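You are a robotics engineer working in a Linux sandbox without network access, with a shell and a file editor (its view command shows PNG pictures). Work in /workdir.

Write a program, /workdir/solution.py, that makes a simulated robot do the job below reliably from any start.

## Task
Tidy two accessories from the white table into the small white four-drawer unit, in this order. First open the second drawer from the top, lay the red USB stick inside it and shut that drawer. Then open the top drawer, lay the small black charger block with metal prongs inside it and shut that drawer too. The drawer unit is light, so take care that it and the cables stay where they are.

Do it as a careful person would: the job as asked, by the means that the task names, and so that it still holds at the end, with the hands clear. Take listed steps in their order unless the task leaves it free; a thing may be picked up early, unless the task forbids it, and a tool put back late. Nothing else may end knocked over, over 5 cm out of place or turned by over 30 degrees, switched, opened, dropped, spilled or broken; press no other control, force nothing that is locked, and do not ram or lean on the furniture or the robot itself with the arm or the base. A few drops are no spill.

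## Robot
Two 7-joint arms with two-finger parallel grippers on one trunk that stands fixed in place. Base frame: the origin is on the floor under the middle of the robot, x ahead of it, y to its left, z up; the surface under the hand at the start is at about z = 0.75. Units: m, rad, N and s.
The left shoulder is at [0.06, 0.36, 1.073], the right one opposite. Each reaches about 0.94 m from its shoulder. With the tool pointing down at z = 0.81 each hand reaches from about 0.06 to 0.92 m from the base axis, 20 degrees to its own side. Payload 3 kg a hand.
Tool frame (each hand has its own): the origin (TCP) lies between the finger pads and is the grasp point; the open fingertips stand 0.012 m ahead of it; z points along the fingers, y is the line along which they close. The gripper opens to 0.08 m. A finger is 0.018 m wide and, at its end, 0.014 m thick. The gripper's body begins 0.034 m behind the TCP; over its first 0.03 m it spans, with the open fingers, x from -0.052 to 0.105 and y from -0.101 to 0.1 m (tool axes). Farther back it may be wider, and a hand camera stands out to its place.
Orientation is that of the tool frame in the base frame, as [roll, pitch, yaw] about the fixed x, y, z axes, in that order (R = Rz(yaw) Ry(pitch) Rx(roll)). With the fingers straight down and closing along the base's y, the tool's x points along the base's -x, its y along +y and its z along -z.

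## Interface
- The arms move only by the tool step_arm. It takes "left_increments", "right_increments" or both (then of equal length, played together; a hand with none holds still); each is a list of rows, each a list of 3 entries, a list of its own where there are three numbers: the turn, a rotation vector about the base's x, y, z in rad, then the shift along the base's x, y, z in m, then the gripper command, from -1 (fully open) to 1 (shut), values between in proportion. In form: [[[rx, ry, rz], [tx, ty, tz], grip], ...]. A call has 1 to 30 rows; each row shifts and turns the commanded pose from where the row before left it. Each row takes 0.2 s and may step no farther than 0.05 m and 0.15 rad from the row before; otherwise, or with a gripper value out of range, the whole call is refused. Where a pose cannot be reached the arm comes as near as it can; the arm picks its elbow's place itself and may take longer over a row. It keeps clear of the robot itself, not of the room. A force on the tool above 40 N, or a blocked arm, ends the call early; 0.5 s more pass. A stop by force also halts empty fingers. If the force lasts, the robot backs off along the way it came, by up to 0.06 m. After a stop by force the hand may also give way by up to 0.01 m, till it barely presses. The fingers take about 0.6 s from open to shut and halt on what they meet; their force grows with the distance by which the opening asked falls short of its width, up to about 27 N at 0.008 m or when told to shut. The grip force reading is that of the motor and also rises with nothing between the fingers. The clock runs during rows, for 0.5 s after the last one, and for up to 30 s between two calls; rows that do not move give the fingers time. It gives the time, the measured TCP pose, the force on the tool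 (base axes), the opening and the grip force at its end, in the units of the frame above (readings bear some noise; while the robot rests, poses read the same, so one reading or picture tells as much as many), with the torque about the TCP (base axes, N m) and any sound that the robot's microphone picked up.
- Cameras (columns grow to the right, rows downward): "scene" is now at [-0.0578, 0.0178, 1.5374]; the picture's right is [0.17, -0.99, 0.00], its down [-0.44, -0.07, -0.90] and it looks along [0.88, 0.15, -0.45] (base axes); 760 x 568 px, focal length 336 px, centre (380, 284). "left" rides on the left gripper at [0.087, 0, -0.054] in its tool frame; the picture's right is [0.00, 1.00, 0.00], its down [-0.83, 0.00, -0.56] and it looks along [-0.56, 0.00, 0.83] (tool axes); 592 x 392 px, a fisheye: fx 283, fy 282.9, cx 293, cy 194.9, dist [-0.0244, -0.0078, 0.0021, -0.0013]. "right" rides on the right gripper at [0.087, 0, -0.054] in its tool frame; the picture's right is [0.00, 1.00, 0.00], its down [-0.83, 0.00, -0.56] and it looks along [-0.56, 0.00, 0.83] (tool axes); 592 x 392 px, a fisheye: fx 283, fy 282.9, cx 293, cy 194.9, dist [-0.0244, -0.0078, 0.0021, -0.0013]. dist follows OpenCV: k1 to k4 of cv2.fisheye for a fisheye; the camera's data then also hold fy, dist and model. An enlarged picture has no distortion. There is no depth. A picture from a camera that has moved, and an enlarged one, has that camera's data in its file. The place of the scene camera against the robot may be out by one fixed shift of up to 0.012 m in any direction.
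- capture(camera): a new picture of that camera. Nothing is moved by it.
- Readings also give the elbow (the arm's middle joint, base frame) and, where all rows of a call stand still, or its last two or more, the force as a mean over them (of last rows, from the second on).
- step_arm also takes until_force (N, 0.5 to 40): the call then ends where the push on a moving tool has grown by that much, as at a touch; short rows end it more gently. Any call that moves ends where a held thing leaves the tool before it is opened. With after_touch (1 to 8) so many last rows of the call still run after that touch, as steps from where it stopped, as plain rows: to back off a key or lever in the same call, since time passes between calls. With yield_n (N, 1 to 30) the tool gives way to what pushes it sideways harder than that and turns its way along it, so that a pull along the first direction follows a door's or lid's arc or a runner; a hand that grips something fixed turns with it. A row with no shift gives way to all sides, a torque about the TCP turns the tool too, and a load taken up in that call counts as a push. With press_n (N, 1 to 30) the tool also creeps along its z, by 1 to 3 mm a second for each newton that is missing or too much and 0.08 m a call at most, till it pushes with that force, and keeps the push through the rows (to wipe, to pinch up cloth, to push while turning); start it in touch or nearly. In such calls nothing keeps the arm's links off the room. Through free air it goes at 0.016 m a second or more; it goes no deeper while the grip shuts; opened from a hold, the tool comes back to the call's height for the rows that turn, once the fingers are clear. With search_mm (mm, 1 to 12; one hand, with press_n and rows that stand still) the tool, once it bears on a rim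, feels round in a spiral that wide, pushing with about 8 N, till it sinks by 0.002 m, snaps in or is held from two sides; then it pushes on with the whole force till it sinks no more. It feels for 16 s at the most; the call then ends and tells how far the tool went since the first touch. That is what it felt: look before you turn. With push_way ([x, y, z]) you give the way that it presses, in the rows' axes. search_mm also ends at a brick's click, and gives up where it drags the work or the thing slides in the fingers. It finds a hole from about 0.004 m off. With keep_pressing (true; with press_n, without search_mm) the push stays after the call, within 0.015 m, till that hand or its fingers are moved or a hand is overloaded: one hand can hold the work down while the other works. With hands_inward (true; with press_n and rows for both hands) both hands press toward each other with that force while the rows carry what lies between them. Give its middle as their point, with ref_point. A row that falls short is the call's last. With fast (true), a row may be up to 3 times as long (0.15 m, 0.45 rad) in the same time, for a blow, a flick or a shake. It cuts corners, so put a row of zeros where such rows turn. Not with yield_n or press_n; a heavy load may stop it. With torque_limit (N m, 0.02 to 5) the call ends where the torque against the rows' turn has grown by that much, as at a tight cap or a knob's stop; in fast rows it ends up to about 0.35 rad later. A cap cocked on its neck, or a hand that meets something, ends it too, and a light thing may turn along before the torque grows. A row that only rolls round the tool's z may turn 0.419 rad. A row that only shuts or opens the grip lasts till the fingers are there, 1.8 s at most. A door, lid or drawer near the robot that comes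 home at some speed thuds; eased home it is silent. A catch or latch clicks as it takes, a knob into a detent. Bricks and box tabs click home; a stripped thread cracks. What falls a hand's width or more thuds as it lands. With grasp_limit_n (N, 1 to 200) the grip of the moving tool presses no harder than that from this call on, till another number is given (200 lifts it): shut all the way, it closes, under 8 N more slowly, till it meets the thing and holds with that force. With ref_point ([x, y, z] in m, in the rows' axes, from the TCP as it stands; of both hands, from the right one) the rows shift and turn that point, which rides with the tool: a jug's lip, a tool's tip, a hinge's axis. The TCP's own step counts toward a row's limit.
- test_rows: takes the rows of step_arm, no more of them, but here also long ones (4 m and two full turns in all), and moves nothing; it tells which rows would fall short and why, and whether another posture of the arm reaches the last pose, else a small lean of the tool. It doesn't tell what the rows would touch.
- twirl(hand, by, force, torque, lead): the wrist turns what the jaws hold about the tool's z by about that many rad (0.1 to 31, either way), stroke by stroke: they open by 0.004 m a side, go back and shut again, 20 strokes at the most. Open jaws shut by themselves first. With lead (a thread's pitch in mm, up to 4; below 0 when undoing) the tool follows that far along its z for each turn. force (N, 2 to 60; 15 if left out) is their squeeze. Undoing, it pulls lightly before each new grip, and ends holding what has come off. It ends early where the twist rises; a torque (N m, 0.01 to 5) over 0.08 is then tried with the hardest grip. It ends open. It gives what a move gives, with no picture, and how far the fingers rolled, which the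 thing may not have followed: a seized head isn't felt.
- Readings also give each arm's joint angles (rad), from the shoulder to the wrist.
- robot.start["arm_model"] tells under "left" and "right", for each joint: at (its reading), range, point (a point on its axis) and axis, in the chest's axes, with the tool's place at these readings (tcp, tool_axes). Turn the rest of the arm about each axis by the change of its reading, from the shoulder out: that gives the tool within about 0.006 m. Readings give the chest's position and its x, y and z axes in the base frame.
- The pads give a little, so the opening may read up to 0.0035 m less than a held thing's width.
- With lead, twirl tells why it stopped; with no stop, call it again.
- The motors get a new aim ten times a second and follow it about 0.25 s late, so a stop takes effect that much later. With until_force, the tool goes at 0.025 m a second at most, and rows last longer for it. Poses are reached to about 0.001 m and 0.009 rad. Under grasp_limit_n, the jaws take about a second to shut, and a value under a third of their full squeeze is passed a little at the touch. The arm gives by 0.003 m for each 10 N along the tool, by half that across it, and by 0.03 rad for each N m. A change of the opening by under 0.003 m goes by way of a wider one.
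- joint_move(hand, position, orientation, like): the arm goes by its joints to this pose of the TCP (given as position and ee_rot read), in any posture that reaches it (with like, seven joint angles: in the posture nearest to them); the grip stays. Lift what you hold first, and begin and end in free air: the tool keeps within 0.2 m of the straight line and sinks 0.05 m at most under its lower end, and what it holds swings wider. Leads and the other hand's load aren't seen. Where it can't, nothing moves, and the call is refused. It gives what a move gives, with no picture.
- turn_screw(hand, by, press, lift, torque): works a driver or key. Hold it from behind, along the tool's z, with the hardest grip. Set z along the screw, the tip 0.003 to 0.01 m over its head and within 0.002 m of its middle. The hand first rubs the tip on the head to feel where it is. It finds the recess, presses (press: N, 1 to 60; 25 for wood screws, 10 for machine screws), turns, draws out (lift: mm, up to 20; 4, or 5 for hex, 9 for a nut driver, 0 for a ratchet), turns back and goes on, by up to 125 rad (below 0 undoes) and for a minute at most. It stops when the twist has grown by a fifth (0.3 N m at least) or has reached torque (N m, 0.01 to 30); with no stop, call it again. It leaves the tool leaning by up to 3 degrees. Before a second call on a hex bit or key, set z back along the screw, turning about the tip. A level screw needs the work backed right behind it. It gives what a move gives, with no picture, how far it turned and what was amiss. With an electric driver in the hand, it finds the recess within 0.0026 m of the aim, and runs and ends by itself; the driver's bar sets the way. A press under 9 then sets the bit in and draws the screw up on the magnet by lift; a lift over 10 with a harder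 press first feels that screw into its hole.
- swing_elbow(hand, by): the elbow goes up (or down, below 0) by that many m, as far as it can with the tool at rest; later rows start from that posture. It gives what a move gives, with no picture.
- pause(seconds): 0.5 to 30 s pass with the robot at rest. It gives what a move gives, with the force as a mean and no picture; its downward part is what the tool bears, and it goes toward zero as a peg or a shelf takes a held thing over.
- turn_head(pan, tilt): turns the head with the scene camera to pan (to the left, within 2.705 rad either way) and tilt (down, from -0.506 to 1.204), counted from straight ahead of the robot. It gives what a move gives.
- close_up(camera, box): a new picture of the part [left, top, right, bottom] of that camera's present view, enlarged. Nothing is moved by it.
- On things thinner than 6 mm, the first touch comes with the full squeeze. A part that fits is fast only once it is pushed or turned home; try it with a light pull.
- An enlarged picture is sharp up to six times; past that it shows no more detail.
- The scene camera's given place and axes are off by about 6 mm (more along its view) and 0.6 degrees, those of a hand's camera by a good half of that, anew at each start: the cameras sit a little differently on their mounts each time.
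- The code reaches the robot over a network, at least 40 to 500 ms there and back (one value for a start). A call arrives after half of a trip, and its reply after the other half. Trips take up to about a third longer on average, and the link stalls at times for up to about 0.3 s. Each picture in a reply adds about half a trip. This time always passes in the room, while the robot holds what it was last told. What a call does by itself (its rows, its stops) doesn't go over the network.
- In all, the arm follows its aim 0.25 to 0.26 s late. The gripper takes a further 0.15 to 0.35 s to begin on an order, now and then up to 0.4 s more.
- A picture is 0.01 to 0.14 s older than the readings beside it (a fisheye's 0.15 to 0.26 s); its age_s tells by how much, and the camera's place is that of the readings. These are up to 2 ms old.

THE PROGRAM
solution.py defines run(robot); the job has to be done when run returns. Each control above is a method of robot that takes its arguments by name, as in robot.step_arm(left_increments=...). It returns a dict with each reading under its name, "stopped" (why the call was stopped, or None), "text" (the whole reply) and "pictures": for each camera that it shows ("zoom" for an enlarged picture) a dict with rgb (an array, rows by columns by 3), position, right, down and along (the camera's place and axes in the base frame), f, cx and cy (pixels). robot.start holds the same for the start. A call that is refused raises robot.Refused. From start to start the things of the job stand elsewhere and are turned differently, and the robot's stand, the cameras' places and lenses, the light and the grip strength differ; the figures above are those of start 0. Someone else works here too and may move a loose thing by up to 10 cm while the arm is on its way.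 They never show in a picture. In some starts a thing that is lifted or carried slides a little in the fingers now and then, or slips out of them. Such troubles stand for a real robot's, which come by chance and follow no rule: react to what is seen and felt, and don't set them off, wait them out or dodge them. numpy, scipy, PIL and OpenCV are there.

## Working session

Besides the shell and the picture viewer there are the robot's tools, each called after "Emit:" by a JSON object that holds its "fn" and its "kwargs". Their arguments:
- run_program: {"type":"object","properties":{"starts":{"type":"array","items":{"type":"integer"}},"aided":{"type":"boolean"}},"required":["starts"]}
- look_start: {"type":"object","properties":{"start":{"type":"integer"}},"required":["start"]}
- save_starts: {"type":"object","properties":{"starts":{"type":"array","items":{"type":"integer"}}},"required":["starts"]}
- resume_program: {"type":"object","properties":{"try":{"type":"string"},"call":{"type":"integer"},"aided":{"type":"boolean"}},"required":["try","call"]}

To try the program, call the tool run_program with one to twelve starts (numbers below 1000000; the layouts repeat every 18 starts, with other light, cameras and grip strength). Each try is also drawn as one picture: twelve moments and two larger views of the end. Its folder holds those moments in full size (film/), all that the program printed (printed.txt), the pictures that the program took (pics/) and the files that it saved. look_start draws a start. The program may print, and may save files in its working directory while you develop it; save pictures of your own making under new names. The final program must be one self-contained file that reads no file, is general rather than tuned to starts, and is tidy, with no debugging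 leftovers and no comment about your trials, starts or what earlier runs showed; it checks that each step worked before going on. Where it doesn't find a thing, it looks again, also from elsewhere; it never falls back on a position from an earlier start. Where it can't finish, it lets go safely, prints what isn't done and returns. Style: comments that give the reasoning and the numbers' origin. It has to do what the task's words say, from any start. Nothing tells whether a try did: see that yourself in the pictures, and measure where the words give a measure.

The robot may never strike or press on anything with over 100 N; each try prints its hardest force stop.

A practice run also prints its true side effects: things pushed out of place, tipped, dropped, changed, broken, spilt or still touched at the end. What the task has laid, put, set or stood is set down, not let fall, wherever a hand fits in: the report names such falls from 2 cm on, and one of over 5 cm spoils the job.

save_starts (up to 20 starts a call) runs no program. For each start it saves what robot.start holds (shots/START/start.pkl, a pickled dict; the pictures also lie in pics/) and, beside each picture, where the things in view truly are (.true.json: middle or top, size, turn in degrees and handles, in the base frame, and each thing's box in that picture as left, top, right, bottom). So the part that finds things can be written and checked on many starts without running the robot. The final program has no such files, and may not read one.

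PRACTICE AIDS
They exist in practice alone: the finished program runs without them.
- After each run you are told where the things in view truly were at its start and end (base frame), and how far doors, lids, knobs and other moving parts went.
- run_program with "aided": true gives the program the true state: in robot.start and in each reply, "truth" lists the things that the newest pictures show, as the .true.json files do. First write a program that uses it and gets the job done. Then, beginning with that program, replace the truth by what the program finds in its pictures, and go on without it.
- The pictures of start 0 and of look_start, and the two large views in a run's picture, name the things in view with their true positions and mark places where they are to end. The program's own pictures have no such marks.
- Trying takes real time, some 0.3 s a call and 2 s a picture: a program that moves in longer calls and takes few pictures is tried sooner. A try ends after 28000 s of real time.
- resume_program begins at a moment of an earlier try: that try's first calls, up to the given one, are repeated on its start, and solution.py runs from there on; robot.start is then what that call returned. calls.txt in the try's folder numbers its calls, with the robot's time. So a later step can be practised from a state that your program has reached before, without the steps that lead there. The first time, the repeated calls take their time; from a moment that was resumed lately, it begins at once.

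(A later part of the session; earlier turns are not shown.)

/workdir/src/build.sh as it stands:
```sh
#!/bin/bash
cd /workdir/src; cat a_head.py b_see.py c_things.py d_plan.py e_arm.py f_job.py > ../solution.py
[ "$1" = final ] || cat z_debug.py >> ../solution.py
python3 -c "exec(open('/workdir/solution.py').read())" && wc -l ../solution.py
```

```bash
cd /workdir; cat src/f_job.py; cat dev/brief.py
```

```text
# ----------------------------------------------------------------------------- the job

TABLE_LOW, TABLE_HIGH = np.array([0.35, -0.7]), np.array([1.15, 0.6])  # what is searched: all within reach
SHUT_WITHIN = 2.5 * MM
HANDLE_WIDTHS = (6 * MM, 13 * MM)  # the handle is 10 mm thick, and the pads give a little
HANDLE_OPENING = 0.028  # clears the handle by 9 mm on either side, and the next one too
PAD_END = 10.3 * MM  # the rubber ends this far ahead of the TCP; it is what pushes
GRIP_FORCE = 20  # N; ample for things of a few grams, and harmless to their plastic


class Job:
    def __init__(self, robot):
        self.robot = robot
        self.arms = [Arm(robot, "left"), Arm(robot, "right")]
        self.unit = None
        self.last_seen = {}  # thing -> place
        self.doubted = np.full(3, np.inf)  # where a last look before touching did not bear out the first

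    # ------------------------------------------------------------------ looking

    def take(self, place):
        """The arm whose shoulder is nearer to a place; the other one gets out of its way."""
        arm, other = self.arms if place[1] > 0 else self.arms[::-1]
        other.park(self.unit)
        return arm

    def head_views(self):
        """Enlarged head-camera pictures of the table strip by strip, then with the head turned."""
        for pan in (0.0, -0.4, 0.4):
            self.robot.turn_head(pan=pan, tilt=0.6)
            whole = View(self.robot.capture(camera="scene")["pictures"]["scene"])
            for y in (0.15, -0.35) if pan == 0 else (pan,):
                box = whole.box(lattice((0.55, 1.1), (y - 0.33, y + 0.33), (TABLE_Z, TABLE_Z + 0.15)))
                yield View(self.robot.close_up(camera="scene", box=box)["pictures"]["zoom"])

    def find_unit(self):
        for arm in self.arms:
            arm.mount.refine(self.robot.start["pictures"][arm.side]["rgb"])
            arm.must_move(arm.parking)
        for view in self.head_views():
            self.unit, contrast = find_unit(view, (0.55, -0.45), (1.05, 0.45), {})
            if contrast > UNIT_CONTRAST and self.measure_unit():
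                return
        raise Trouble("the drawer unit was not found")

    def measure_unit(self):
        """Look down on the unit's front with a hand camera: good to 3 mm, where the head is to 30."""
        arm = self.take(self.unit.pose)
        for back in (0.1, 0.15):
            place = self.unit.point(-back - max(self.unit.slides.values(), default=0), 0.04 * arm.sign, 0.275)
            arm.go(Pose(place, self.unit.pose[3] - 10 * DEG * arm.sign, 65 * DEG), self.unit)
            near = self.unit.pose[:2]
            unit, contrast = find_unit(arm.look(), near - 0.12, near + 0.12, self.unit.slides)
            if contrast > UNIT_CONTRAST:
                self.unit = unit
                return True
        return False

    def see(self, arm, thing, place):
        """Find the thing near a place with the hand camera, from where the hand is."""
        span = 0.2  # it may have been moved by 0.1, or have bounced
        for sighting in find_things(arm.look(), thing, place[:2] - span, place[:2] + span):
            known = np.linalg.norm(sighting.place - self.last_seen.get(thing, np.inf)) < 0.015
            if (known or sighting.contrast > CLEAR_CONTRAST) and self.unit.distance(sighting.place) > 0:
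                self.last_seen[thing] = sighting.place
                return sighting
        return None

    def likely_places(self, thing):
        """Where it was last; what the head camera takes for it; then the table part by part."""
        if thing in self.last_seen:
            yield self.last_seen[thing]
        for arm in self.arms:
            arm.park(self.unit)
        found = []
        for view in self.head_views():
            found += find_things(view, thing, TABLE_LOW, TABLE_HIGH)
            found.sort(key=lambda sighting: sighting.contrast)
            if found and found[-1].contrast > CLEAR_CONTRAST:
                yield found.pop().place
                for arm in self.arms:
                    arm.park(self.unit)
        yield from (sighting.place for sighting in found[:-4:-1])
        for x, y in lattice((0.05, -0.15), (-0.45, -0.2, 0.16)):
            yield self.unit.point(x, y, 0)

    def look_round(self, thing, place):
        """Look at a place from one side after another. Gives the arm and the sighting, if there is one."""
        place = np.r_[place[:2], TABLE_Z]
        arm = self.take(place)
        arm.opening = FULL_OPENING
        for lookout in arm.plan.lookouts(place, self.unit):
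            arm.go(lookout, self.unit)
            sighting = self.see(arm, thing, place)
            if sighting:
                return arm, sighting
        return arm, None

    def locate(self, thing):
        """Gives the arm for the thing, and its sighting with that arm's camera (None if there is none)."""
        for place in self.likely_places(thing):
            arm, sighting = self.look_round(thing, place)
            if sighting and np.linalg.norm(sighting.place - place) > 0.05:  # far to the side, so measured less well
                arm, sighting = self.look_round(thing, sighting.place)
            if sighting:
                break
        return arm, sighting

    # ------------------------------------------------------------------ drawers

    def at_handle(self, arm, drawer, x):
        """The level pose with the jaws closing upright, x beyond the drawer's handle."""
        place = self.unit.point(x - self.unit.slides.get(drawer, 0), 0, HANDLE_Z - drawer * DRAWER_PITCH)
        return Pose(place, self.unit.pose[3], 0.0, 90 * DEG * arm.sign)

    def inspect(self, arm, drawer):
        """Measure the unit and how far the drawer stands out, from before its handle. Gives the latter."""
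        near = 0.05 if self.unit.slides.get(drawer, 0) > 0.1 else 0.09
        for attempt, back in enumerate((near, near + 0.02, near)):
            if attempt == 2 and not self.measure_unit():  # it is not where it was: search for it from above
                break
            arm.opening = FULL_OPENING
            arm.go(self.at_handle(arm, drawer, -back), self.unit)
            view = arm.look()
            # Past an open drawer too little of the frame shows to tell its yaw anew.
            unit, contrast = fit_unit(view, self.unit, without=drawer, yaw_step=0 if self.unit.slides else DEG)
            slide, front_contrast = fit_slide(view, unit, drawer)
            if drawer in self.unit.slides:
                # If the camera bears it out, the hand that pulled knows better where the front is.
                pulled = self.unit.slides[drawer] - unit.local(self.unit.pose[:3])[0]
                slide = pulled if abs(slide - pulled) < 0.015 else slide
            if min(contrast, front_contrast) > UNIT_CONTRAST:
                self.unit = replace(unit, slides={drawer: slide} if slide > SHUT_WITHIN else {})
                return slide
        raise Trouble("the drawer unit can no longer be made out")

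    def open_drawer(self, drawer):
        """Pinch the handle from above and below. Pinched from the sides, its oval slips out."""
        arm = self.take(self.unit.pose)
        slide = self.inspect(arm, drawer)
        for _ in range(3):
            arm.jaws(HANDLE_OPENING)
            arm.must_move(self.at_handle(arm, drawer, -0.035), settle=1)
            # The fingertips stop 5 mm short of the drawer's lip, with 8 mm of the handle between them.
            arm.must_move(self.at_handle(arm, drawer, -0.012), step=6 * MM, settle=2)
            arm.jaws(0, force=6)  # a hard pinch would lever the light unit about
            outward = -along(self.unit.pose[3])
            if HANDLE_WIDTHS[0] < arm.width < HANDLE_WIDTHS[1]:
                # It starts gently, so that the unit is not jerked along.
                gripped, start = arm.tcp, min(0.015, (PULL - slide) / 2)
                arm.play([(np.zeros(3), outward * start / 4)] * 4
                         + [(np.zeros(3), outward * (PULL - slide - start) / 12)] * 12, settle=1)
                self.unit = replace(self.unit, slides={drawer: slide + (arm.tcp - gripped) @ outward})
            arm.jaws(HANDLE_OPENING, force=GRIP_FORCE)
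            arm.shift(0.025 * outward, 0.01)
            slide = self.inspect(arm, drawer)
            if slide > PULL - 0.008:
                return
        raise Trouble("the drawer did not come open")

    def shut_drawer(self, drawer):
        """Ease it home with the shut fingertips on the handle, unless it is seen to be shut."""
        arm = self.take(self.unit.pose)
        touching = HANDLE_TIP_X - PAD_END
        for attempt in range(1, 5):
            slide = self.inspect(arm, drawer)
            if slide <= SHUT_WITHIN:
                return
            inward = along(self.unit.pose[3])
            # A little past home takes up the error of measurement, and moves the unit by no more.
            home = self.at_handle(arm, drawer, touching + slide + attempt * 1.5 * MM)
            arm.jaws(0)  # before they get there, or they would catch the handle
            arm.must_move(self.at_handle(arm, drawer, touching - 0.012), settle=2)
            if slide > 0.02:
                arm.shift(0.016 * inward, 4 * MM)
                arm.must_move(home.moved(-0.012 * inward), step=0.01, settle=1)
            arm.must_move(home.moved(-8 * MM * inward), step=2 * MM, settle=1)
            arm.must_move(home, step=0.4 * MM, settle=2)  # 2 mm a second, so that it comes home without a knock
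            self.unit = replace(self.unit, slides={})
            arm.shift(-0.025 * inward, 0.01)
        raise Trouble("the drawer did not go home")

    # ------------------------------------------------------------------ loose things

    def confirm(self, arm, sighting):
        """Look again just before touching. Gives the new sighting if the thing still lies there."""
        again = self.see(arm, sighting.thing, sighting.place)
        if again and np.linalg.norm(again.place - sighting.place) < 0.012:
            turned = wrap(2 * (again.pose[3] - sighting.pose[3])) / 2
            if abs(turned) < 12 * DEG and again.shape == sighting.shape:
                return replace(again, pose=np.r_[again.place, sighting.pose[3] + turned])
        # If it was doubted here before and then found in the same place again, the hand only hides it.
        doubted, self.doubted = self.doubted, sighting.place
        return sighting if np.linalg.norm(doubted - sighting.place) < 3 * MM else None

    def slide(self, arm, sighting, start, end):
        """Draw the thing along under one fingertip, whose rubber holds better than the table."""
        arm.go(start.moved(UP * 0.01 - 0.07 * start.rotation[:, 2]), self.unit)  # nearer, the finger would hide it
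        again = self.confirm(arm, sighting)
        if again is None:
            return
        error = again.place - sighting.place
        start, end = start.moved(error), end.moved(error)
        arm.must_move(start.moved(UP * 0.015), start.moved(UP * 6 * MM), step=0.012, settle=2)
        # A touch higher or lower than the thing's top is one on something else.
        if arm.feel_down(start.tcp[2] - 5 * MM) and abs(arm.tcp[2] - start.tcp[2]) < 4.5 * MM:
            end = end.moved(arm.tcp - start.tcp)
            arm.play([], settle=2, press_n=4, push_way=[0, 0, -1])
            arm.move(end, step=max(5 * MM, np.linalg.norm(end.tcp - start.tcp) / 28), press_n=4, push_way=[0, 0, -1])
            self.last_seen[sighting.thing] = np.r_[arm.pose.carries(arm.plan.pusher)[:2], TABLE_Z]
        arm.must_move(arm.pose.moved(UP * 0.03), step=0.01)

    def holds(self, arm, sighting):
        """Whether the jaws have the thing. If it has slipped out, it is next looked for below them."""
        if -5 * MM < arm.width - sighting.shape[1] < 4 * MM:  # the pads give by up to 3.5 mm
            return True
        arm.load = NO_LOAD
        self.last_seen[sighting.thing] = np.r_[arm.tcp[:2], TABLE_Z]
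        return False

    def carry(self, arm, sighting, path, step):
        """Move with the thing, feeling after each stretch whether it is still in the jaws."""
        for pose in path:
            stopped = arm.move(pose, step=step, settle=2 if pose is path[-1] else 0)
            if not self.holds(arm, sighting):
                return False
            if stopped:
                raise Trouble(f"the {arm.side} hand was stopped while carrying ({stopped})")
        return True

    def pick(self, arm, sighting, pose, opening):
        """Grip the thing and lift it off the table. True if it is in the hand."""
        thing, height = sighting.thing, sighting.shape[2]
        arm.go(pose.moved(UP * (height + 0.035)), self.unit)
        again = self.confirm(arm, sighting)
        if again is None:
            return False
        pose = pose.moved(again.place - sighting.place)
        arm.jaws(opening)
        arm.must_move(pose.moved(UP * (height - thing.tip_z + 8 * MM)), step=0.01, settle=2)
        if thing.tip_z < 3 * MM:
            # So close to the table the fingers find it by touch, and then rise just off it.
            lowest = pose.carries(fingers(opening))[:, 2].min() - TABLE_Z
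            landed = arm.feel_down(pose.tcp[2] - lowest - 6 * MM) and arm.tcp[2] < pose.tcp[2] + 4 * MM
            arm.shift(UP * 1.5 * MM, 2 * MM)
        else:
            landed = not arm.feel_down(pose.tcp[2])
        lifted = arm.pose.moved(UP * 0.03)
        if landed:
            arm.jaws(0, force=GRIP_FORCE)
            if self.holds(arm, sighting):
                squared = replace(again, pose=np.r_[again.place, pose.heading])  # as the jaws have turned it
                arm.load, arm.gripped_at = (squared.points() - arm.tcp) @ arm.rotation, arm.pose
                return self.carry(arm, sighting, [lifted], step=8 * MM)
            arm.jaws(opening)
        arm.must_move(lifted, step=8 * MM)
        return False

    def lay(self, arm, sighting, drawer):
        """Carry what the hand holds into the open drawer. True if it was let go of on the floor there."""
        release = sighting.shape[1] + 0.012
        pose = arm.plan.lay(arm.load, release, self.unit, drawer)
        if pose is None:
            raise Trouble("the hand does not reach into the drawer")
        above = pose.moved(UP * DRAWER_CLEARING)
        if not self.carry(arm, sighting, arm.route(above, self.unit), step=0.02):
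            return False
        laid = self.carry(arm, sighting, [pose.moved(UP * 0.05)], step=0.01)
        if laid:
            arm.feel_down(pose.tcp[2])  # from over the rim on, in case the thing has shifted in the jaws
            laid = self.holds(arm, sighting) and arm.tcp[2] < pose.tcp[2] + 0.012
        if len(arm.load) and not laid:
            arm.must_move(above, step=0.01)
            raise Trouble(f"the {sighting.thing.name} caught on something on its way into the drawer")
        arm.jaws(release)
        arm.load = NO_LOAD
        arm.must_move(above, step=0.01)
        return laid

    def lies_in(self, arm, thing, drawer):
        """Look into the open drawer for the thing; if need be also from higher up and from the sides."""
        middle = self.unit.point(-self.unit.slides[drawer] / 2, 0, FLOOR_Z - drawer * DRAWER_PITCH)
        arm.opening = FULL_OPENING
        for height, swing in ((0.11, 0), (0.15, -30), (0.15, 30)):
            heading = arm.plan.bearing(middle) + swing * DEG
            pose = Pose(middle + UP * height - 0.03 * along(heading), heading, 72 * DEG)
            while not arm.plan.reaches(pose):
                pose = pose.moved(-0.01 * along(arm.plan.bearing(middle)))
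            arm.go(pose, self.unit)
            if share_in_drawer(arm.look(), thing, self.unit, drawer) > 0.35:
                return True
        return False

    def put_in(self, thing, drawer):
        """Each round looks at where the thing is now and does the next step that this calls for."""
        laid = False
        for _ in range(14):
            arm, sighting = self.locate(thing)
            if sighting is None:
                if not self.unit.slides:
                    raise Trouble(f"the {thing.name} was not found")
                # Let go of in the drawer and nowhere on the table, it can only lie behind a drawer wall.
                if laid or self.lies_in(self.take(self.unit.pose), thing, drawer):
                    return
                self.shut_drawer(drawer)  # it may lie under the drawer
                continue
            opened = self.unit.opened(drawer)
            grip = arm.plan.grip(sighting, opened)
            if grip is None:
                way = arm.plan.slide(sighting, self.unit, opened)
                if way:
                    self.slide(arm, sighting, *way)
                elif self.unit.slides:
                    self.shut_drawer(drawer)
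                else:
                    raise Trouble(f"the {thing.name} lies where no finger gets at it")
            elif not self.unit.slides:
                self.open_drawer(drawer)
            elif self.pick(arm, sighting, *grip[1:]):
                laid = self.lay(arm, sighting, drawer)
                if self.lies_in(arm, thing, drawer):
                    return
        raise Trouble(f"the {thing.name} could not be picked up and laid in")

    # ------------------------------------------------------------------ the whole

    def let_go(self, arm):
        """Set down what the hand holds where it came from, and take the hand away."""
        if len(arm.load):
            arm.go(arm.gripped_at.moved(UP * 0.03), self.unit)
            arm.feel_down(arm.gripped_at.tcp[2] - 3 * MM)
            arm.load = NO_LOAD
        if arm.opening == 0:
            arm.jaws(arm.width + 0.012)
        arm.park(self.unit)

    def clear_hands(self):
        for arm in self.arms if self.unit else ():
            try:
                self.let_go(arm)
            except (Trouble, self.robot.Refused) as trouble:
                print(f"The {arm.side} hand stays where it is: {trouble}.")

    def attempt(self, name, step):
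        """Every step begins by looking, so after a mishap it can simply be begun again."""
        for _ in range(3):
            try:
                step()
                return True
            except (Trouble, self.robot.Refused) as trouble:
                print(f"Trying to {name}: {trouble}.")
                self.clear_hands()
        return False


def run(robot):
    job = Job(robot)
    steps = [("find the drawer unit", job.find_unit),
             ("lay the USB stick in the second drawer", lambda: job.put_in(STICK, SECOND)),
             ("shut the second drawer", lambda: job.shut_drawer(SECOND)),
             ("lay the charger in the top drawer", lambda: job.put_in(CHARGER, TOP)),
             ("shut the top drawer", lambda: job.shut_drawer(TOP)),
             ("see that the second drawer has stayed shut", lambda: job.shut_drawer(SECOND))]
    while steps and job.attempt(*steps[0]):
        steps.pop(0)
    job.clear_hands()
    if steps:
        print(f"Not done: {'; '.join(name for name, _ in steps)}.")
    else:
        print("The USB stick is in the second drawer, the charger in the top one, and both are shut.")
import sys,re,glob
# condensed look at debug logs: steps, oddities, low contrasts
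for d in sys.argv[1:]:
    L=open(d+'/debug.txt').read().split('\n'); steps=[];odd=[];cu=[];ct=[];cs=[]
    for l in L:
        if l.startswith('> '): steps.append({'open_drawer':'OPEN','shut_drawer':'SHUT','locate':'loc','lies_in':'in?'}.get(l.split()[1],l.split()[1]))
        if re.search(r'(pick|lay|lies_in) = False|see = None|locate = \(None',l): steps.append('FAIL:'+l.split()[0])
        if re.search('heard|REFUSED|LOW|left the tool|blocked|Traceback|short|backed',l): odd.append(l.strip()[:190])
        m=re.search(r'(fit_unit|find_unit).*,([\d.-]+)\)$',l)
        if m: cu.append(float(m[2]))
        m=re.search(r'fit_slide = \(([\d.-]+),([\d.-]+)\)',l)
        if m: cs.append(float(m[2]))
        m=re.search(r'see = .* c([\d.]+)',l)
        if m: ct.append(float(m[1]))
    print(d,' '.join(steps),f'| min unit {min(cu,default=0)} front {min(cs,default=0)} thing {min(ct,default=0)} |',L[-2])
    for o in odd: print('     ',o)
```

```bash
cd /workdir; src/build.sh
```

```text
1321 ../solution.py
```

Emit:
{"fn": "run_program", "kwargs": {"starts": [20,34,28,35,33,43,51,52], "aided": true}}

```text
start 20: the program ran to its end; ended at 369 s after 145 calls; force stops 0; side effects: none; picture: runs/015_start20/film.png
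truly, at the start (base frame, m): second mini drawer middle [0.932, 0.043, 0.874], slid to 0.0 (shut 0.0, open 0.15); usb stick middle [0.954, -0.257, 0.754], turned 72.0 degrees; top mini drawer middle [0.932, 0.043, 0.927], slid to 0.0 (shut 0.0, open 0.15); plug charger middle [0.75, 0.17, 0.762], turned -90.0 degrees; thick white cable usb-a plug middle [0.669, -0.281, 0.754], turned -88.0 degrees; beige cable middle [0.644, -0.284, 0.753]; thick white cable middle [0.704, -0.266, 0.754]; beige cable usb-c plug middle [0.627, -0.197, 0.753], turned -104.0 degrees; ivory cable usb-a plug middle [0.689, -0.202, 0.754], turned -106.0 degrees; thick white cable usb-c plug middle [0.647, -0.17, 0.753], turned -42.0 degrees; beige cable usb-a plug middle [0.553, -0.212, 0.754], turned 132.0 degrees; ivory cable middle [0.601, -0.103, 0.752]; grey cable middle [0.539, -0.071, 0.753]; thin white cable usb-c plug middle [0.527, 0.108, 0.753], turned 4.0 degrees
truly, at the end (base frame, m): second mini drawer middle [0.931, 0.045, 0.874], slid to 0.0 (shut 0.0, open 0.15); usb stick middle [0.904, 0.038, 0.869], turned 30.0 degrees; top mini drawer middle [0.929, 0.045, 0.927], slid to 0.0016 (shut 0.0, open 0.15); plug charger middle [0.912, 0.042, 0.929], turned -24.0 degrees; beige cable usb-a plug middle [0.553, -0.212, 0.754], turned 132.0 degrees; beige cable middle [0.644, -0.284, 0.753]
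truly, parts that move: second mini drawer slides from 0 (shut) to 150 (open) mm: 0 at the start, 0 to 138.9 on the way, 0 at the end; top mini drawer slides from 0 (shut) to 150 (open) mm: 0 at the start, 0 to 137.1 on the way, 1.6 at the end; third mini drawer slides from 0 (shut) to 150 (open) mm: 0 at the start, 0 to 0 on the way, 0 at the end; bottom mini drawer slides from 0 (shut) to 150 (open) mm: 0 at the start, 0 to 0 on the way, 0 at the end
The USB stick is in the second drawer, the charger in the top one, and both are shut.

start 34: the program ran to its end; ended at 445 s after 185 calls; force stops 0; side effects: none; picture: runs/015_start34/film.png
truly, at the start (base frame, m): second mini drawer middle [0.932, 0.143, 0.874], slid to 0.0 (shut 0.0, open 0.15); usb stick middle [0.942, -0.303, 0.754], turned 93.0 degrees; top mini drawer middle [0.932, 0.143, 0.927], slid to 0.0 (shut 0.0, open 0.15); plug charger middle [0.75, 0.27, 0.762], turned -90.0 degrees; thin white cable usb-c plug middle [0.527, 0.208, 0.753], turned 4.0 degrees; grey cable usb-a plug middle [0.566, 0.171, 0.754], turned -89.0 degrees; thin white cable middle [0.56, 0.157, 0.752]; ivory cable usb-c plug middle [0.631, 0.149, 0.753], turned 27.0 degrees; thin white cable usb-a plug middle [0.711, 0.175, 0.754], turned 177.0 degrees; beige cable middle [0.644, -0.184, 0.753]; beige cable usb-a plug middle [0.553, -0.112, 0.754], turned 132.0 degrees; thick white cable usb-a plug middle [0.669, -0.181, 0.754], turned -88.0 degrees; beige cable usb-c plug middle [0.627, -0.097, 0.753], turned -104.0 degrees; thick white cable middle [0.704, -0.166, 0.754]; ivory cable usb-a plug middle [0.689, -0.102, 0.754], turned -106.0 degrees; thick white cable usb-c plug middle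 [0.647, -0.07, 0.753], turned -42.0 degrees
truly, at the end (base frame, m): second mini drawer middle [0.933, 0.144, 0.874], slid to 0.0 (shut 0.0, open 0.15); usb stick middle [0.904, 0.136, 0.869], turned 5.0 degrees; top mini drawer middle [0.933, 0.144, 0.927], slid to -0.0 (shut 0.0, open 0.15); plug charger middle [0.895, 0.143, 0.929], turned 163.0 degrees; thin white cable usb-c plug middle [0.527, 0.208, 0.753], turned 4.0 degrees; grey cable usb-a plug middle [0.566, 0.171, 0.754], turned -89.0 degrees; thin white cable middle [0.56, 0.157, 0.752]
truly, parts that move: second mini drawer slides from 0 (shut) to 150 (open) mm: 0 at the start, 0 to 140.1 on the way, 0 at the end; top mini drawer slides from 0 (shut) to 150 (open) mm: 0 at the start, 0 to 136.8 on the way, -0 at the end; third mini drawer slides from 0 (shut) to 150 (open) mm: 0 at the start, 0 to 0 on the way, 0 at the end; bottom mini drawer slides from 0 (shut) to 150 (open) mm: 0 at the start, 0 to 0.2 on the way, 0.1 at the end; station power switch turns from -12 (shut) to 12 (open) degrees: -12 at the start, -12 to -12 on the way, -12 at the end
The USB stick is in the second drawer, the charger in the top one, and both are shut.

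start 28: the program ran to its end; ended at 391 s after 165 calls; force stops 0; side effects: none; picture: runs/015_start28/film.png
truly, at the start (base frame, m): second mini drawer middle [0.932, 0.044, 0.874], slid to 0.0 (shut 0.0, open 0.15); usb stick middle [0.939, -0.235, 0.754], turned 51.0 degrees; top mini drawer middle [0.932, 0.044, 0.927], slid to 0.0 (shut 0.0, open 0.15); plug charger middle [0.75, 0.17, 0.762], turned -90.0 degrees; beige cable usb-a plug middle [0.553, -0.212, 0.754], turned 132.0 degrees; beige cable usb-c plug middle [0.627, -0.197, 0.753], turned -104.0 degrees; grey cable middle [0.539, -0.071, 0.753]; ivory cable middle [0.602, -0.102, 0.752]; thick white cable usb-c plug middle [0.647, -0.17, 0.753], turned -42.0 degrees; beige cable middle [0.644, -0.284, 0.753]; thick white cable usb-a plug middle [0.669, -0.281, 0.754], turned -88.0 degrees; ivory cable usb-a plug middle [0.689, -0.202, 0.754], turned -106.0 degrees
truly, at the end (base frame, m): second mini drawer middle [0.929, 0.044, 0.874], slid to 0.0 (shut 0.0, open 0.15); usb stick middle [0.905, 0.038, 0.869], turned 30.0 degrees; top mini drawer middle [0.929, 0.044, 0.927], slid to 0.0005 (shut 0.0, open 0.15); plug charger middle [0.915, 0.044, 0.929], turned -24.0 degrees; beige cable usb-a plug middle [0.553, -0.212, 0.754], turned 132.0 degrees
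truly, parts that move: second mini drawer slides from 0 (shut) to 150 (open) mm: 0 at the start, 0 to 141.6 on the way, 0 at the end; top mini drawer slides from 0 (shut) to 150 (open) mm: 0 at the start, 0 to 136 on the way, 0.5 at the end; third mini drawer slides from 0 (shut) to 150 (open) mm: 0 at the start, 0 to 0.1 on the way, 0.1 at the end; bottom mini drawer slides from 0 (shut) to 150 (open) mm: 0 at the start, 0 to 0.2 on the way, 0.2 at the end
The USB stick is in the second drawer, the charger in the top one, and both are shut.

start 35: the program ran to its end; ended at 433 s after 166 calls; force stops 0; side effects: none; picture: runs/015_start35/film.png
truly, at the start (base frame, m): second mini drawer middle [0.982, -0.007, 0.874], slid to 0.0 (shut 0.0, open 0.15); usb stick middle [0.896, -0.182, 0.754], turned -111.0 degrees; top mini drawer middle [0.982, -0.007, 0.927], slid to 0.0 (shut 0.0, open 0.15); plug charger middle [0.8, 0.12, 0.762], turned -90.0 degrees; thin white cable usb-c plug middle [0.577, 0.058, 0.753], turned 4.0 degrees; beige cable usb-a plug middle [0.603, -0.262, 0.754], turned 132.0 degrees; grey cable usb-a plug middle [0.616, 0.021, 0.754], turned -89.0 degrees; grey cable middle [0.589, -0.121, 0.753]; thin white cable middle [0.61, 0.007, 0.752]
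truly, at the end (base frame, m): second mini drawer middle [0.978, -0.007, 0.874], slid to 0.0 (shut 0.0, open 0.15); usb stick middle [0.935, -0.02, 0.869], turned -164.0 degrees; top mini drawer middle [0.978, -0.007, 0.927], slid to 0.0001 (shut 0.0, open 0.15); plug charger middle [0.965, -0.011, 0.929], turned -24.0 degrees; drawer top [0.974, -0.007, 0.917], turned -90.0 degrees; beige cable usb-a plug middle [0.603, -0.262, 0.754], turned 132.0 degrees
truly, parts that move: second mini drawer slides from 0 (shut) to 150 (open) mm: 0 at the start, 0 to 138.4 on the way, 0 at the end; top mini drawer slides from 0 (shut) to 150 (open) mm: 0 at the start, 0 to 135.6 on the way, 0.1 at the end; third mini drawer slides from 0 (shut) to 150 (open) mm: 0 at the start, 0 to 0.2 on the way, 0.2 at the end; bottom mini drawer slides from 0 (shut) to 150 (open) mm: 0 at the start, 0 to 0.3 on the way, 0.1 at the end
The USB stick is in the second drawer, the charger in the top one, and both are shut.

start 33: the program ran to its end; ended at 404 s after 145 calls; force stops 0; side effects: none; picture: runs/015_start33/film.png
truly, at the start (base frame, m): second mini drawer middle [0.982, 0.093, 0.874], slid to 0.0 (shut 0.0, open 0.15); usb stick middle [0.949, -0.29, 0.754], turned -111.0 degrees; top mini drawer middle [0.982, 0.093, 0.927], slid to 0.0 (shut 0.0, open 0.15); plug charger middle [0.8, 0.22, 0.762], turned -90.0 degrees; beige cable usb-a plug middle [0.603, -0.162, 0.754], turned 132.0 degrees; beige cable middle [0.694, -0.234, 0.753]; beige cable usb-c plug middle [0.677, -0.147, 0.753], turned -104.0 degrees; thick white cable usb-a plug middle [0.719, -0.231, 0.754], turned -88.0 degrees; thick white cable usb-c plug middle [0.697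, -0.12, 0.753], turned -42.0 degrees; thick white cable middle [0.754, -0.216, 0.754]; ivory cable usb-a plug middle [0.739, -0.152, 0.754], turned -106.0 degrees; ivory cable middle [0.651, -0.053, 0.752]; thin white cable usb-c plug middle [0.577, 0.158, 0.753], turned 4.0 degrees; grey cable middle [0.589, -0.021, 0.753]; grey cable usb-a plug middle [0.616, 0.121, 0.754], turned -89.0 degrees; thin white cable middle [0.61, 0.107, 0.752]
truly, at the end (base frame, m): second mini drawer middle [0.98, 0.093, 0.874], slid to 0.0 (shut 0.0, open 0.15); usb stick middle [0.939, 0.082, 0.869], turned -169.0 degrees; top mini drawer middle [0.98, 0.093, 0.927], slid to 0.0006 (shut 0.0, open 0.15); plug charger middle [0.964, 0.085, 0.929], turned -20.0 degrees; thin white cable usb-c plug middle [0.577, 0.158, 0.753], turned 4.0 degrees
truly, parts that move: second mini drawer slides from 0 (shut) to 150 (open) mm: 0 at the start, 0 to 138.8 on the way, 0 at the end; top mini drawer slides from 0 (shut) to 150 (open) mm: 0 at the start, 0 to 140.7 on the way, 0.6 at the end; third mini drawer slides from 0 (shut) to 150 (open) mm: 0 at the start, 0 to 0 on the way, 0 at the end; bottom mini drawer slides from 0 (shut) to 150 (open) mm: 0 at the start, 0 to 0 on the way, 0 at the end; station power switch turns from -12 (shut) to 12 (open) degrees: -12 at the start, -12 to -12 on the way, -12 at the end
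The USB stick is in the second drawer, the charger in the top one, and both are shut.

start 43: the program ran to its end; ended at 402 s after 162 calls; force stops 0; side effects: none; picture: runs/015_start43/film.png
truly, at the start (base frame, m): second mini drawer middle [0.982, -0.007, 0.874], slid to 0.0 (shut 0.0, open 0.15); usb stick middle [0.927, -0.243, 0.754], turned 20.0 degrees; top mini drawer middle [0.982, -0.007, 0.927], slid to 0.0 (shut 0.0, open 0.15); plug charger middle [0.8, 0.12, 0.762], turned -90.0 degrees; thin white cable usb-c plug middle [0.577, 0.058, 0.753], turned 4.0 degrees; grey cable usb-a plug middle [0.616, 0.021, 0.754], turned -89.0 degrees; thin white cable middle [0.61, 0.007, 0.752]; beige cable usb-a plug middle [0.603, -0.262, 0.754], turned 132.0 degrees; ivory cable usb-c plug middle [0.681, -0.001, 0.753], turned 27.0 degrees; beige cable usb-c plug middle [0.677, -0.247, 0.753], turned -104.0 degrees; beige cable middle [0.694, -0.334, 0.753]; thick white cable usb-a plug middle [0.719, -0.331, 0.754], turned -88.0 degrees; thick white cable usb-c plug middle [0.697, -0.22, 0.753], turned -42.0 degrees; ivory cable usb-a plug middle [0.739, -0.252, 0.754], turned -106.0 degrees; thick white cable middle [0.754, -0.316, 0.754]; ivory cable middle [0.651, -0.153, 0.752]
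truly, at the end (base frame, m): second mini drawer middle [0.981, -0.008, 0.874], slid to 0.0 (shut 0.0, open 0.15); usb stick middle [0.953, -0.015, 0.869], turned 27.0 degrees; top mini drawer middle [0.981, -0.008, 0.927], slid to -0.0 (shut 0.0, open 0.15); plug charger middle [0.965, -0.004, 0.929], turned -5.0 degrees; drawer top [0.977, -0.008, 0.917], turned -90.0 degrees; beige cable usb-a plug middle [0.603, -0.262, 0.754], turned 132.0 degrees
truly, parts that move: second mini drawer slides from 0 (shut) to 150 (open) mm: 0 at the start, 0 to 140 on the way, 0 at the end; top mini drawer slides from 0 (shut) to 150 (open) mm: 0 at the start, 0 to 135.2 on the way, -0 at the end; third mini drawer slides from 0 (shut) to 150 (open) mm: 0 at the start, 0 to 0.2 on the way, 0.2 at the end; bottom mini drawer slides from 0 (shut) to 150 (open) mm: 0 at the start, 0 to 0.3 on the way, 0.2 at the end
The USB stick is in the second drawer, the charger in the top one, and both are shut.

start 51: the program ran to its end; ended at 367 s after 145 calls; force stops 0; side effects: none; picture: runs/015_start51/film.png
truly, at the start (base frame, m): second mini drawer middle [0.982, 0.093, 0.874], slid to 0.0 (shut 0.0, open 0.15); usb stick middle [0.949, -0.29, 0.754], turned -111.0 degrees; top mini drawer middle [0.982, 0.093, 0.927], slid to 0.0 (shut 0.0, open 0.15); plug charger middle [0.8, 0.22, 0.762], turned -90.0 degrees; thin white cable usb-c plug middle [0.577, 0.158, 0.753], turned 4.0 degrees; grey cable usb-a plug middle [0.616, 0.121, 0.754], turned -89.0 degrees; thin white cable middle [0.61, 0.107, 0.752]; beige cable usb-a plug middle [0.603, -0.162, 0.754], turned 132.0 degrees; beige cable usb-c plug middle [0.677, -0.147, 0.753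], turned -104.0 degrees; beige cable middle [0.694, -0.234, 0.753]; thick white cable usb-a plug middle [0.719, -0.231, 0.754], turned -88.0 degrees; ivory cable usb-c plug middle [0.681, 0.099, 0.753], turned 27.0 degrees; thick white cable usb-c plug middle [0.697, -0.12, 0.753], turned -42.0 degrees; ivory cable middle [0.651, -0.053, 0.752]; ivory cable usb-a plug middle [0.739, -0.152, 0.754], turned -106.0 degrees; grey cable middle [0.589, -0.021, 0.753]
truly, at the end (base frame, m): second mini drawer middle [0.98, 0.093, 0.874], slid to 0.0 (shut 0.0, open 0.15); usb stick middle [0.937, 0.074, 0.869], turned -158.0 degrees; top mini drawer middle [0.98, 0.093, 0.927], slid to -0.0 (shut 0.0, open 0.15); plug charger middle [0.964, 0.085, 0.929], turned -20.0 degrees; thin white cable usb-c plug middle [0.577, 0.158, 0.753], turned 4.0 degrees
truly, parts that move: second mini drawer slides from 0 (shut) to 150 (open) mm: 0 at the start, 0 to 139.3 on the way, 0 at the end; top mini drawer slides from 0 (shut) to 150 (open) mm: 0 at the start, 0 to 138.8 on the way, -0 at the end; third mini drawer slides from 0 (shut) to 150 (open) mm: 0 at the start, 0 to 0.1 on the way, 0.1 at the end; bottom mini drawer slides from 0 (shut) to 150 (open) mm: 0 at the start, 0 to 0.2 on the way, 0 at the end; station power switch turns from -12 (shut) to 12 (open) degrees: -12 at the start, -12 to -12 on the way, -12 at the end
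The USB stick is in the second drawer, the charger in the top one, and both are shut.

start 52: the program ran to its end; ended at 373 s after 145 calls; force stops 0; side effects: none; picture: runs/015_start52/film.png
truly, at the start (base frame, m): second mini drawer middle [0.932, 0.144, 0.874], slid to 0.0 (shut 0.0, open 0.15); usb stick middle [0.942, -0.303, 0.754], turned 93.0 degrees; top mini drawer middle [0.932, 0.144, 0.927], slid to 0.0 (shut 0.0, open 0.15); plug charger middle [0.75, 0.27, 0.762], turned -90.0 degrees; beige cable usb-a plug middle [0.553, -0.112, 0.754], turned 132.0 degrees; beige cable usb-c plug middle [0.627, -0.097, 0.753], turned -104.0 degrees; thick white cable usb-c plug middle [0.647, -0.07, 0.753], turned -42.0 degrees; ivory cable middle [0.602, -0.002, 0.752]; beige cable middle [0.644, -0.184, 0.753]; ivory cable usb-a plug middle [0.689, -0.102, 0.754], turned -106.0 degrees; grey cable middle [0.539, 0.029, 0.753]; thick white cable usb-a plug middle [0.669, -0.181, 0.754], turned -88.0 degrees; thick white cable middle [0.704, -0.166, 0.754]; grey cable usb-c plug middle [0.677, 0.079, 0.753], turned 131.0 degrees; thin white cable usb-c plug middle [0.527, 0.208, 0.753], turned 4.0 degrees; grey cable usb-a plug middle [0.566, 0.171, 0.754], turned -88.0 degrees
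truly, at the end (base frame, m): second mini drawer middle [0.932, 0.144, 0.874], slid to 0.0 (shut 0.0, open 0.15); usb stick middle [0.889, 0.127, 0.869], turned -174.0 degrees; top mini drawer middle [0.932, 0.144, 0.927], slid to -0.0 (shut 0.0, open 0.15); plug charger middle [0.916, 0.135, 0.929], turned -18.0 degrees; thin white cable usb-c plug middle [0.527, 0.208, 0.753], turned 4.0 degrees; grey cable usb-a plug middle [0.566, 0.171, 0.754], turned -88.0 degrees; thin white cable middle [0.56, 0.157, 0.752]
truly, parts that move: second mini drawer slides from 0 (shut) to 150 (open) mm: 0 at the start, 0 to 140.9 on the way, 0 at the end; top mini drawer slides from 0 (shut) to 150 (open) mm: 0 at the start, 0 to 140.7 on the way, -0 at the end; third mini drawer slides from 0 (shut) to 150 (open) mm: 0 at the start, 0 to 0 on the way, 0 at the end; bottom mini drawer slides from 0 (shut) to 150 (open) mm: 0 at the start, 0 to 0.1 on the way, 0.1 at the end; station power switch turns from -12 (shut) to 12 (open) degrees: -12 at the start, -12 to -12 on the way, -12 at the end; cable test button slides from 0 (shut) to 3 (open) mm: -0 at the start, -0 to -0 on the way, -0 at the end
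The USB stick is in the second drawer, the charger in the top one, and both are shut.
```

```bash
cd /workdir; python3 dev/brief.py runs/015_*; grep -n "TRUE usb" runs/015_start33/debug.txt runs/015_start20/debug.txt | head -30
```

```text
runs/015_start20 loc slide loc OPEN loc pick lay in? SHUT loc OPEN loc pick lay in? SHUT SHUT | min unit 0.705 front 0.964 thing 0.53 | calls 145 low 0.815 real 454
runs/015_start28 loc slide loc OPEN loc pick lay FAIL:lay in? FAIL:lies_in loc pick lay in? SHUT loc OPEN loc pick lay in? SHUT SHUT | min unit 0.767 front 1.103 thing 0.55 | calls 165 low 0.854 real 489
      [60] r [771.6  -6.8 946.4] w0.7 F[-0.9, 0.8, 0.8] [] t150.2  heard: thud|stopped in row 13 (right hand): the held thing left the tool; the commanded pose is now the measured one
runs/015_start33 loc slide loc OPEN loc pick lay in? SHUT loc OPEN loc pick lay in? SHUT SHUT | min unit 0.717 front 1.013 thing 0.51 | calls 145 low 0.826 real 491
runs/015_start34 loc slide loc OPEN loc pick lay in? SHUT loc OPEN loc pick lay FAIL:lay in? FAIL:lies_in loc slide loc pick lay in? SHUT SHUT | min unit 0.668 front 0.908 thing 0.43 | calls 185 low 0.848 real 565
      [117] l [630.  292.8 881.8] w4.9 F[0.0, -0.9, 1.5] [] t282.9  stopped in row 10 (left hand): the held thing left the tool; the commanded pose is now the measured one
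runs/015_start35 loc slide loc OPEN loc pick FAIL:see FAIL:pick loc pick lay FAIL:lay in? FAIL:lies_in loc pick lay in? SHUT loc OPEN loc pick lay in? SHUT SHUT | min unit 0.678 front 1.225 thing 0.55 | calls 166 low 0.853 real 538
      [60] r [ 879.7 -278.6  914.4] w17.5 F[0.3, -0.3, -0.2] [] t163.5  heard: thud
      [61] r [ 875.8 -260.2  919.9] w0.0 F[0.3, 1.9, 1.2] [] t164.7  stopped in row 3 (right hand): the held thing left the tool; the commanded pose is now the measured one
      [158] r [857.8  -3.2 945.3] w0.0 F[0.1, 0.0, -0.4] [] t417.1  heard: thud
runs/015_start43 loc slide loc OPEN loc pick lay FAIL:lay in? FAIL:lies_in loc pick lay in? SHUT loc OPEN loc pick lay in? SHUT SHUT | min unit 0.745 front 1.184 thing 0.53 | calls 162 low 0.854 real 511
      [57] r [ 874.4 -283.   914.4] w12.3 F[0.2, 0.0, -0.1] [] t140.9  heard: thud
runs/015_start51 loc slide loc OPEN loc pick lay in? SHUT loc OPEN loc pick lay in? SHUT SHUT | min unit 0.731 front 1.064 thing 0.54 | calls 145 low 0.829 real 472
runs/015_start52 loc slide loc OPEN loc pick lay in? SHUT loc OPEN loc pick lay in? SHUT SHUT | min unit 0.733 front 1.163 thing 0.53 | calls 145 low 0.85 real 450
      [40] l [818.  142.5 891.3] w9.6 F[0.1, 0.2, -0.8] ['grasp_limit_n'] t108.2  stopped in row 3 (left hand): the held thing left the tool; the commanded pose is now the measured one
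      [80] l [811.5 142.4 891.7] w0.2 F[-0.4, 0.3, -0.3] [] t214.2  heard: thud
runs/015_start33/debug.txt:2:      TRUE usb [0.949, -0.29, 0.754] -111.0 0
runs/015_start33/debug.txt:15:      TRUE usb [0.899, -0.346, 0.754] -114.0 0
runs/015_start33/debug.txt:36:      TRUE usb [0.899, -0.342, 0.755] -134.0 0
runs/015_start33/debug.txt:38:      TRUE usb [0.898, -0.344, 0.785] -134.0 0
runs/015_start33/debug.txt:43:      TRUE usb [0.899, -0.344, 0.859] -134.0 0
runs/015_start33/debug.txt:45:      TRUE usb [0.802, 0.08, 0.945] -169.0 1
runs/015_start33/debug.txt:47:      TRUE usb [0.802, 0.082, 0.946] -169.0 1
runs/015_start33/debug.txt:49:      TRUE usb [0.801, 0.082, 0.926] -169.0 0
runs/015_start33/debug.txt:51:      TRUE usb [0.801, 0.082, 0.897] -169.0 0
runs/015_start33/debug.txt:53:      TRUE usb [0.801, 0.082, 0.876] -169.0 0
runs/015_start33/debug.txt:55:      TRUE usb [0.801, 0.083, 0.869] -169.0 0
runs/015_start33/debug.txt:64:      TRUE usb [0.805, 0.083, 0.869] -169.0 0
runs/015_start33/debug.txt:66:      TRUE usb [0.927, 0.082, 0.869] -169.0 0
runs/015_start33/debug.txt:68:      TRUE usb [0.934, 0.082, 0.869] -169.0 0
runs/015_start33/debug.txt:70:      TRUE usb [0.94, 0.082, 0.869] -169.0 0
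runs/015_start20/debug.txt:2:      TRUE usb [0.954, -0.257, 0.754] 72.0 0
runs/015_start20/debug.txt:17:      TRUE usb [0.847, -0.236, 0.754] 72.0 0
runs/015_start20/debug.txt:38:      TRUE usb [0.846, -0.236, 0.784] 71.0 0
runs/015_start20/debug.txt:43:      TRUE usb [0.847, -0.236, 0.919] 71.0 0
runs/015_start20/debug.txt:45:      TRUE usb [0.763, 0.037, 0.943] 30.0 0
runs/015_start20/debug.txt:47:      TRUE usb [0.765, 0.037, 0.94] 30.0 0
runs/015_start20/debug.txt:49:      TRUE usb [0.765, 0.038, 0.919] 30.0 0
runs/015_start20/debug.txt:51:      TRUE usb [0.765, 0.038, 0.889] 30.0 0
runs/015_start20/debug.txt:53:      TRUE usb [0.765, 0.038, 0.869] 30.0 0
runs/015_start20/debug.txt:63:      TRUE usb [0.77, 0.038, 0.869] 30.0 0
runs/015_start20/debug.txt:65:      TRUE usb [0.894, 0.038, 0.869] 30.0 0
runs/015_start20/debug.txt:67:      TRUE usb [0.896, 0.038, 0.869] 30.0 0
runs/015_start20/debug.txt:69:      TRUE usb [0.905, 0.038, 0.869] 30.0 0
```

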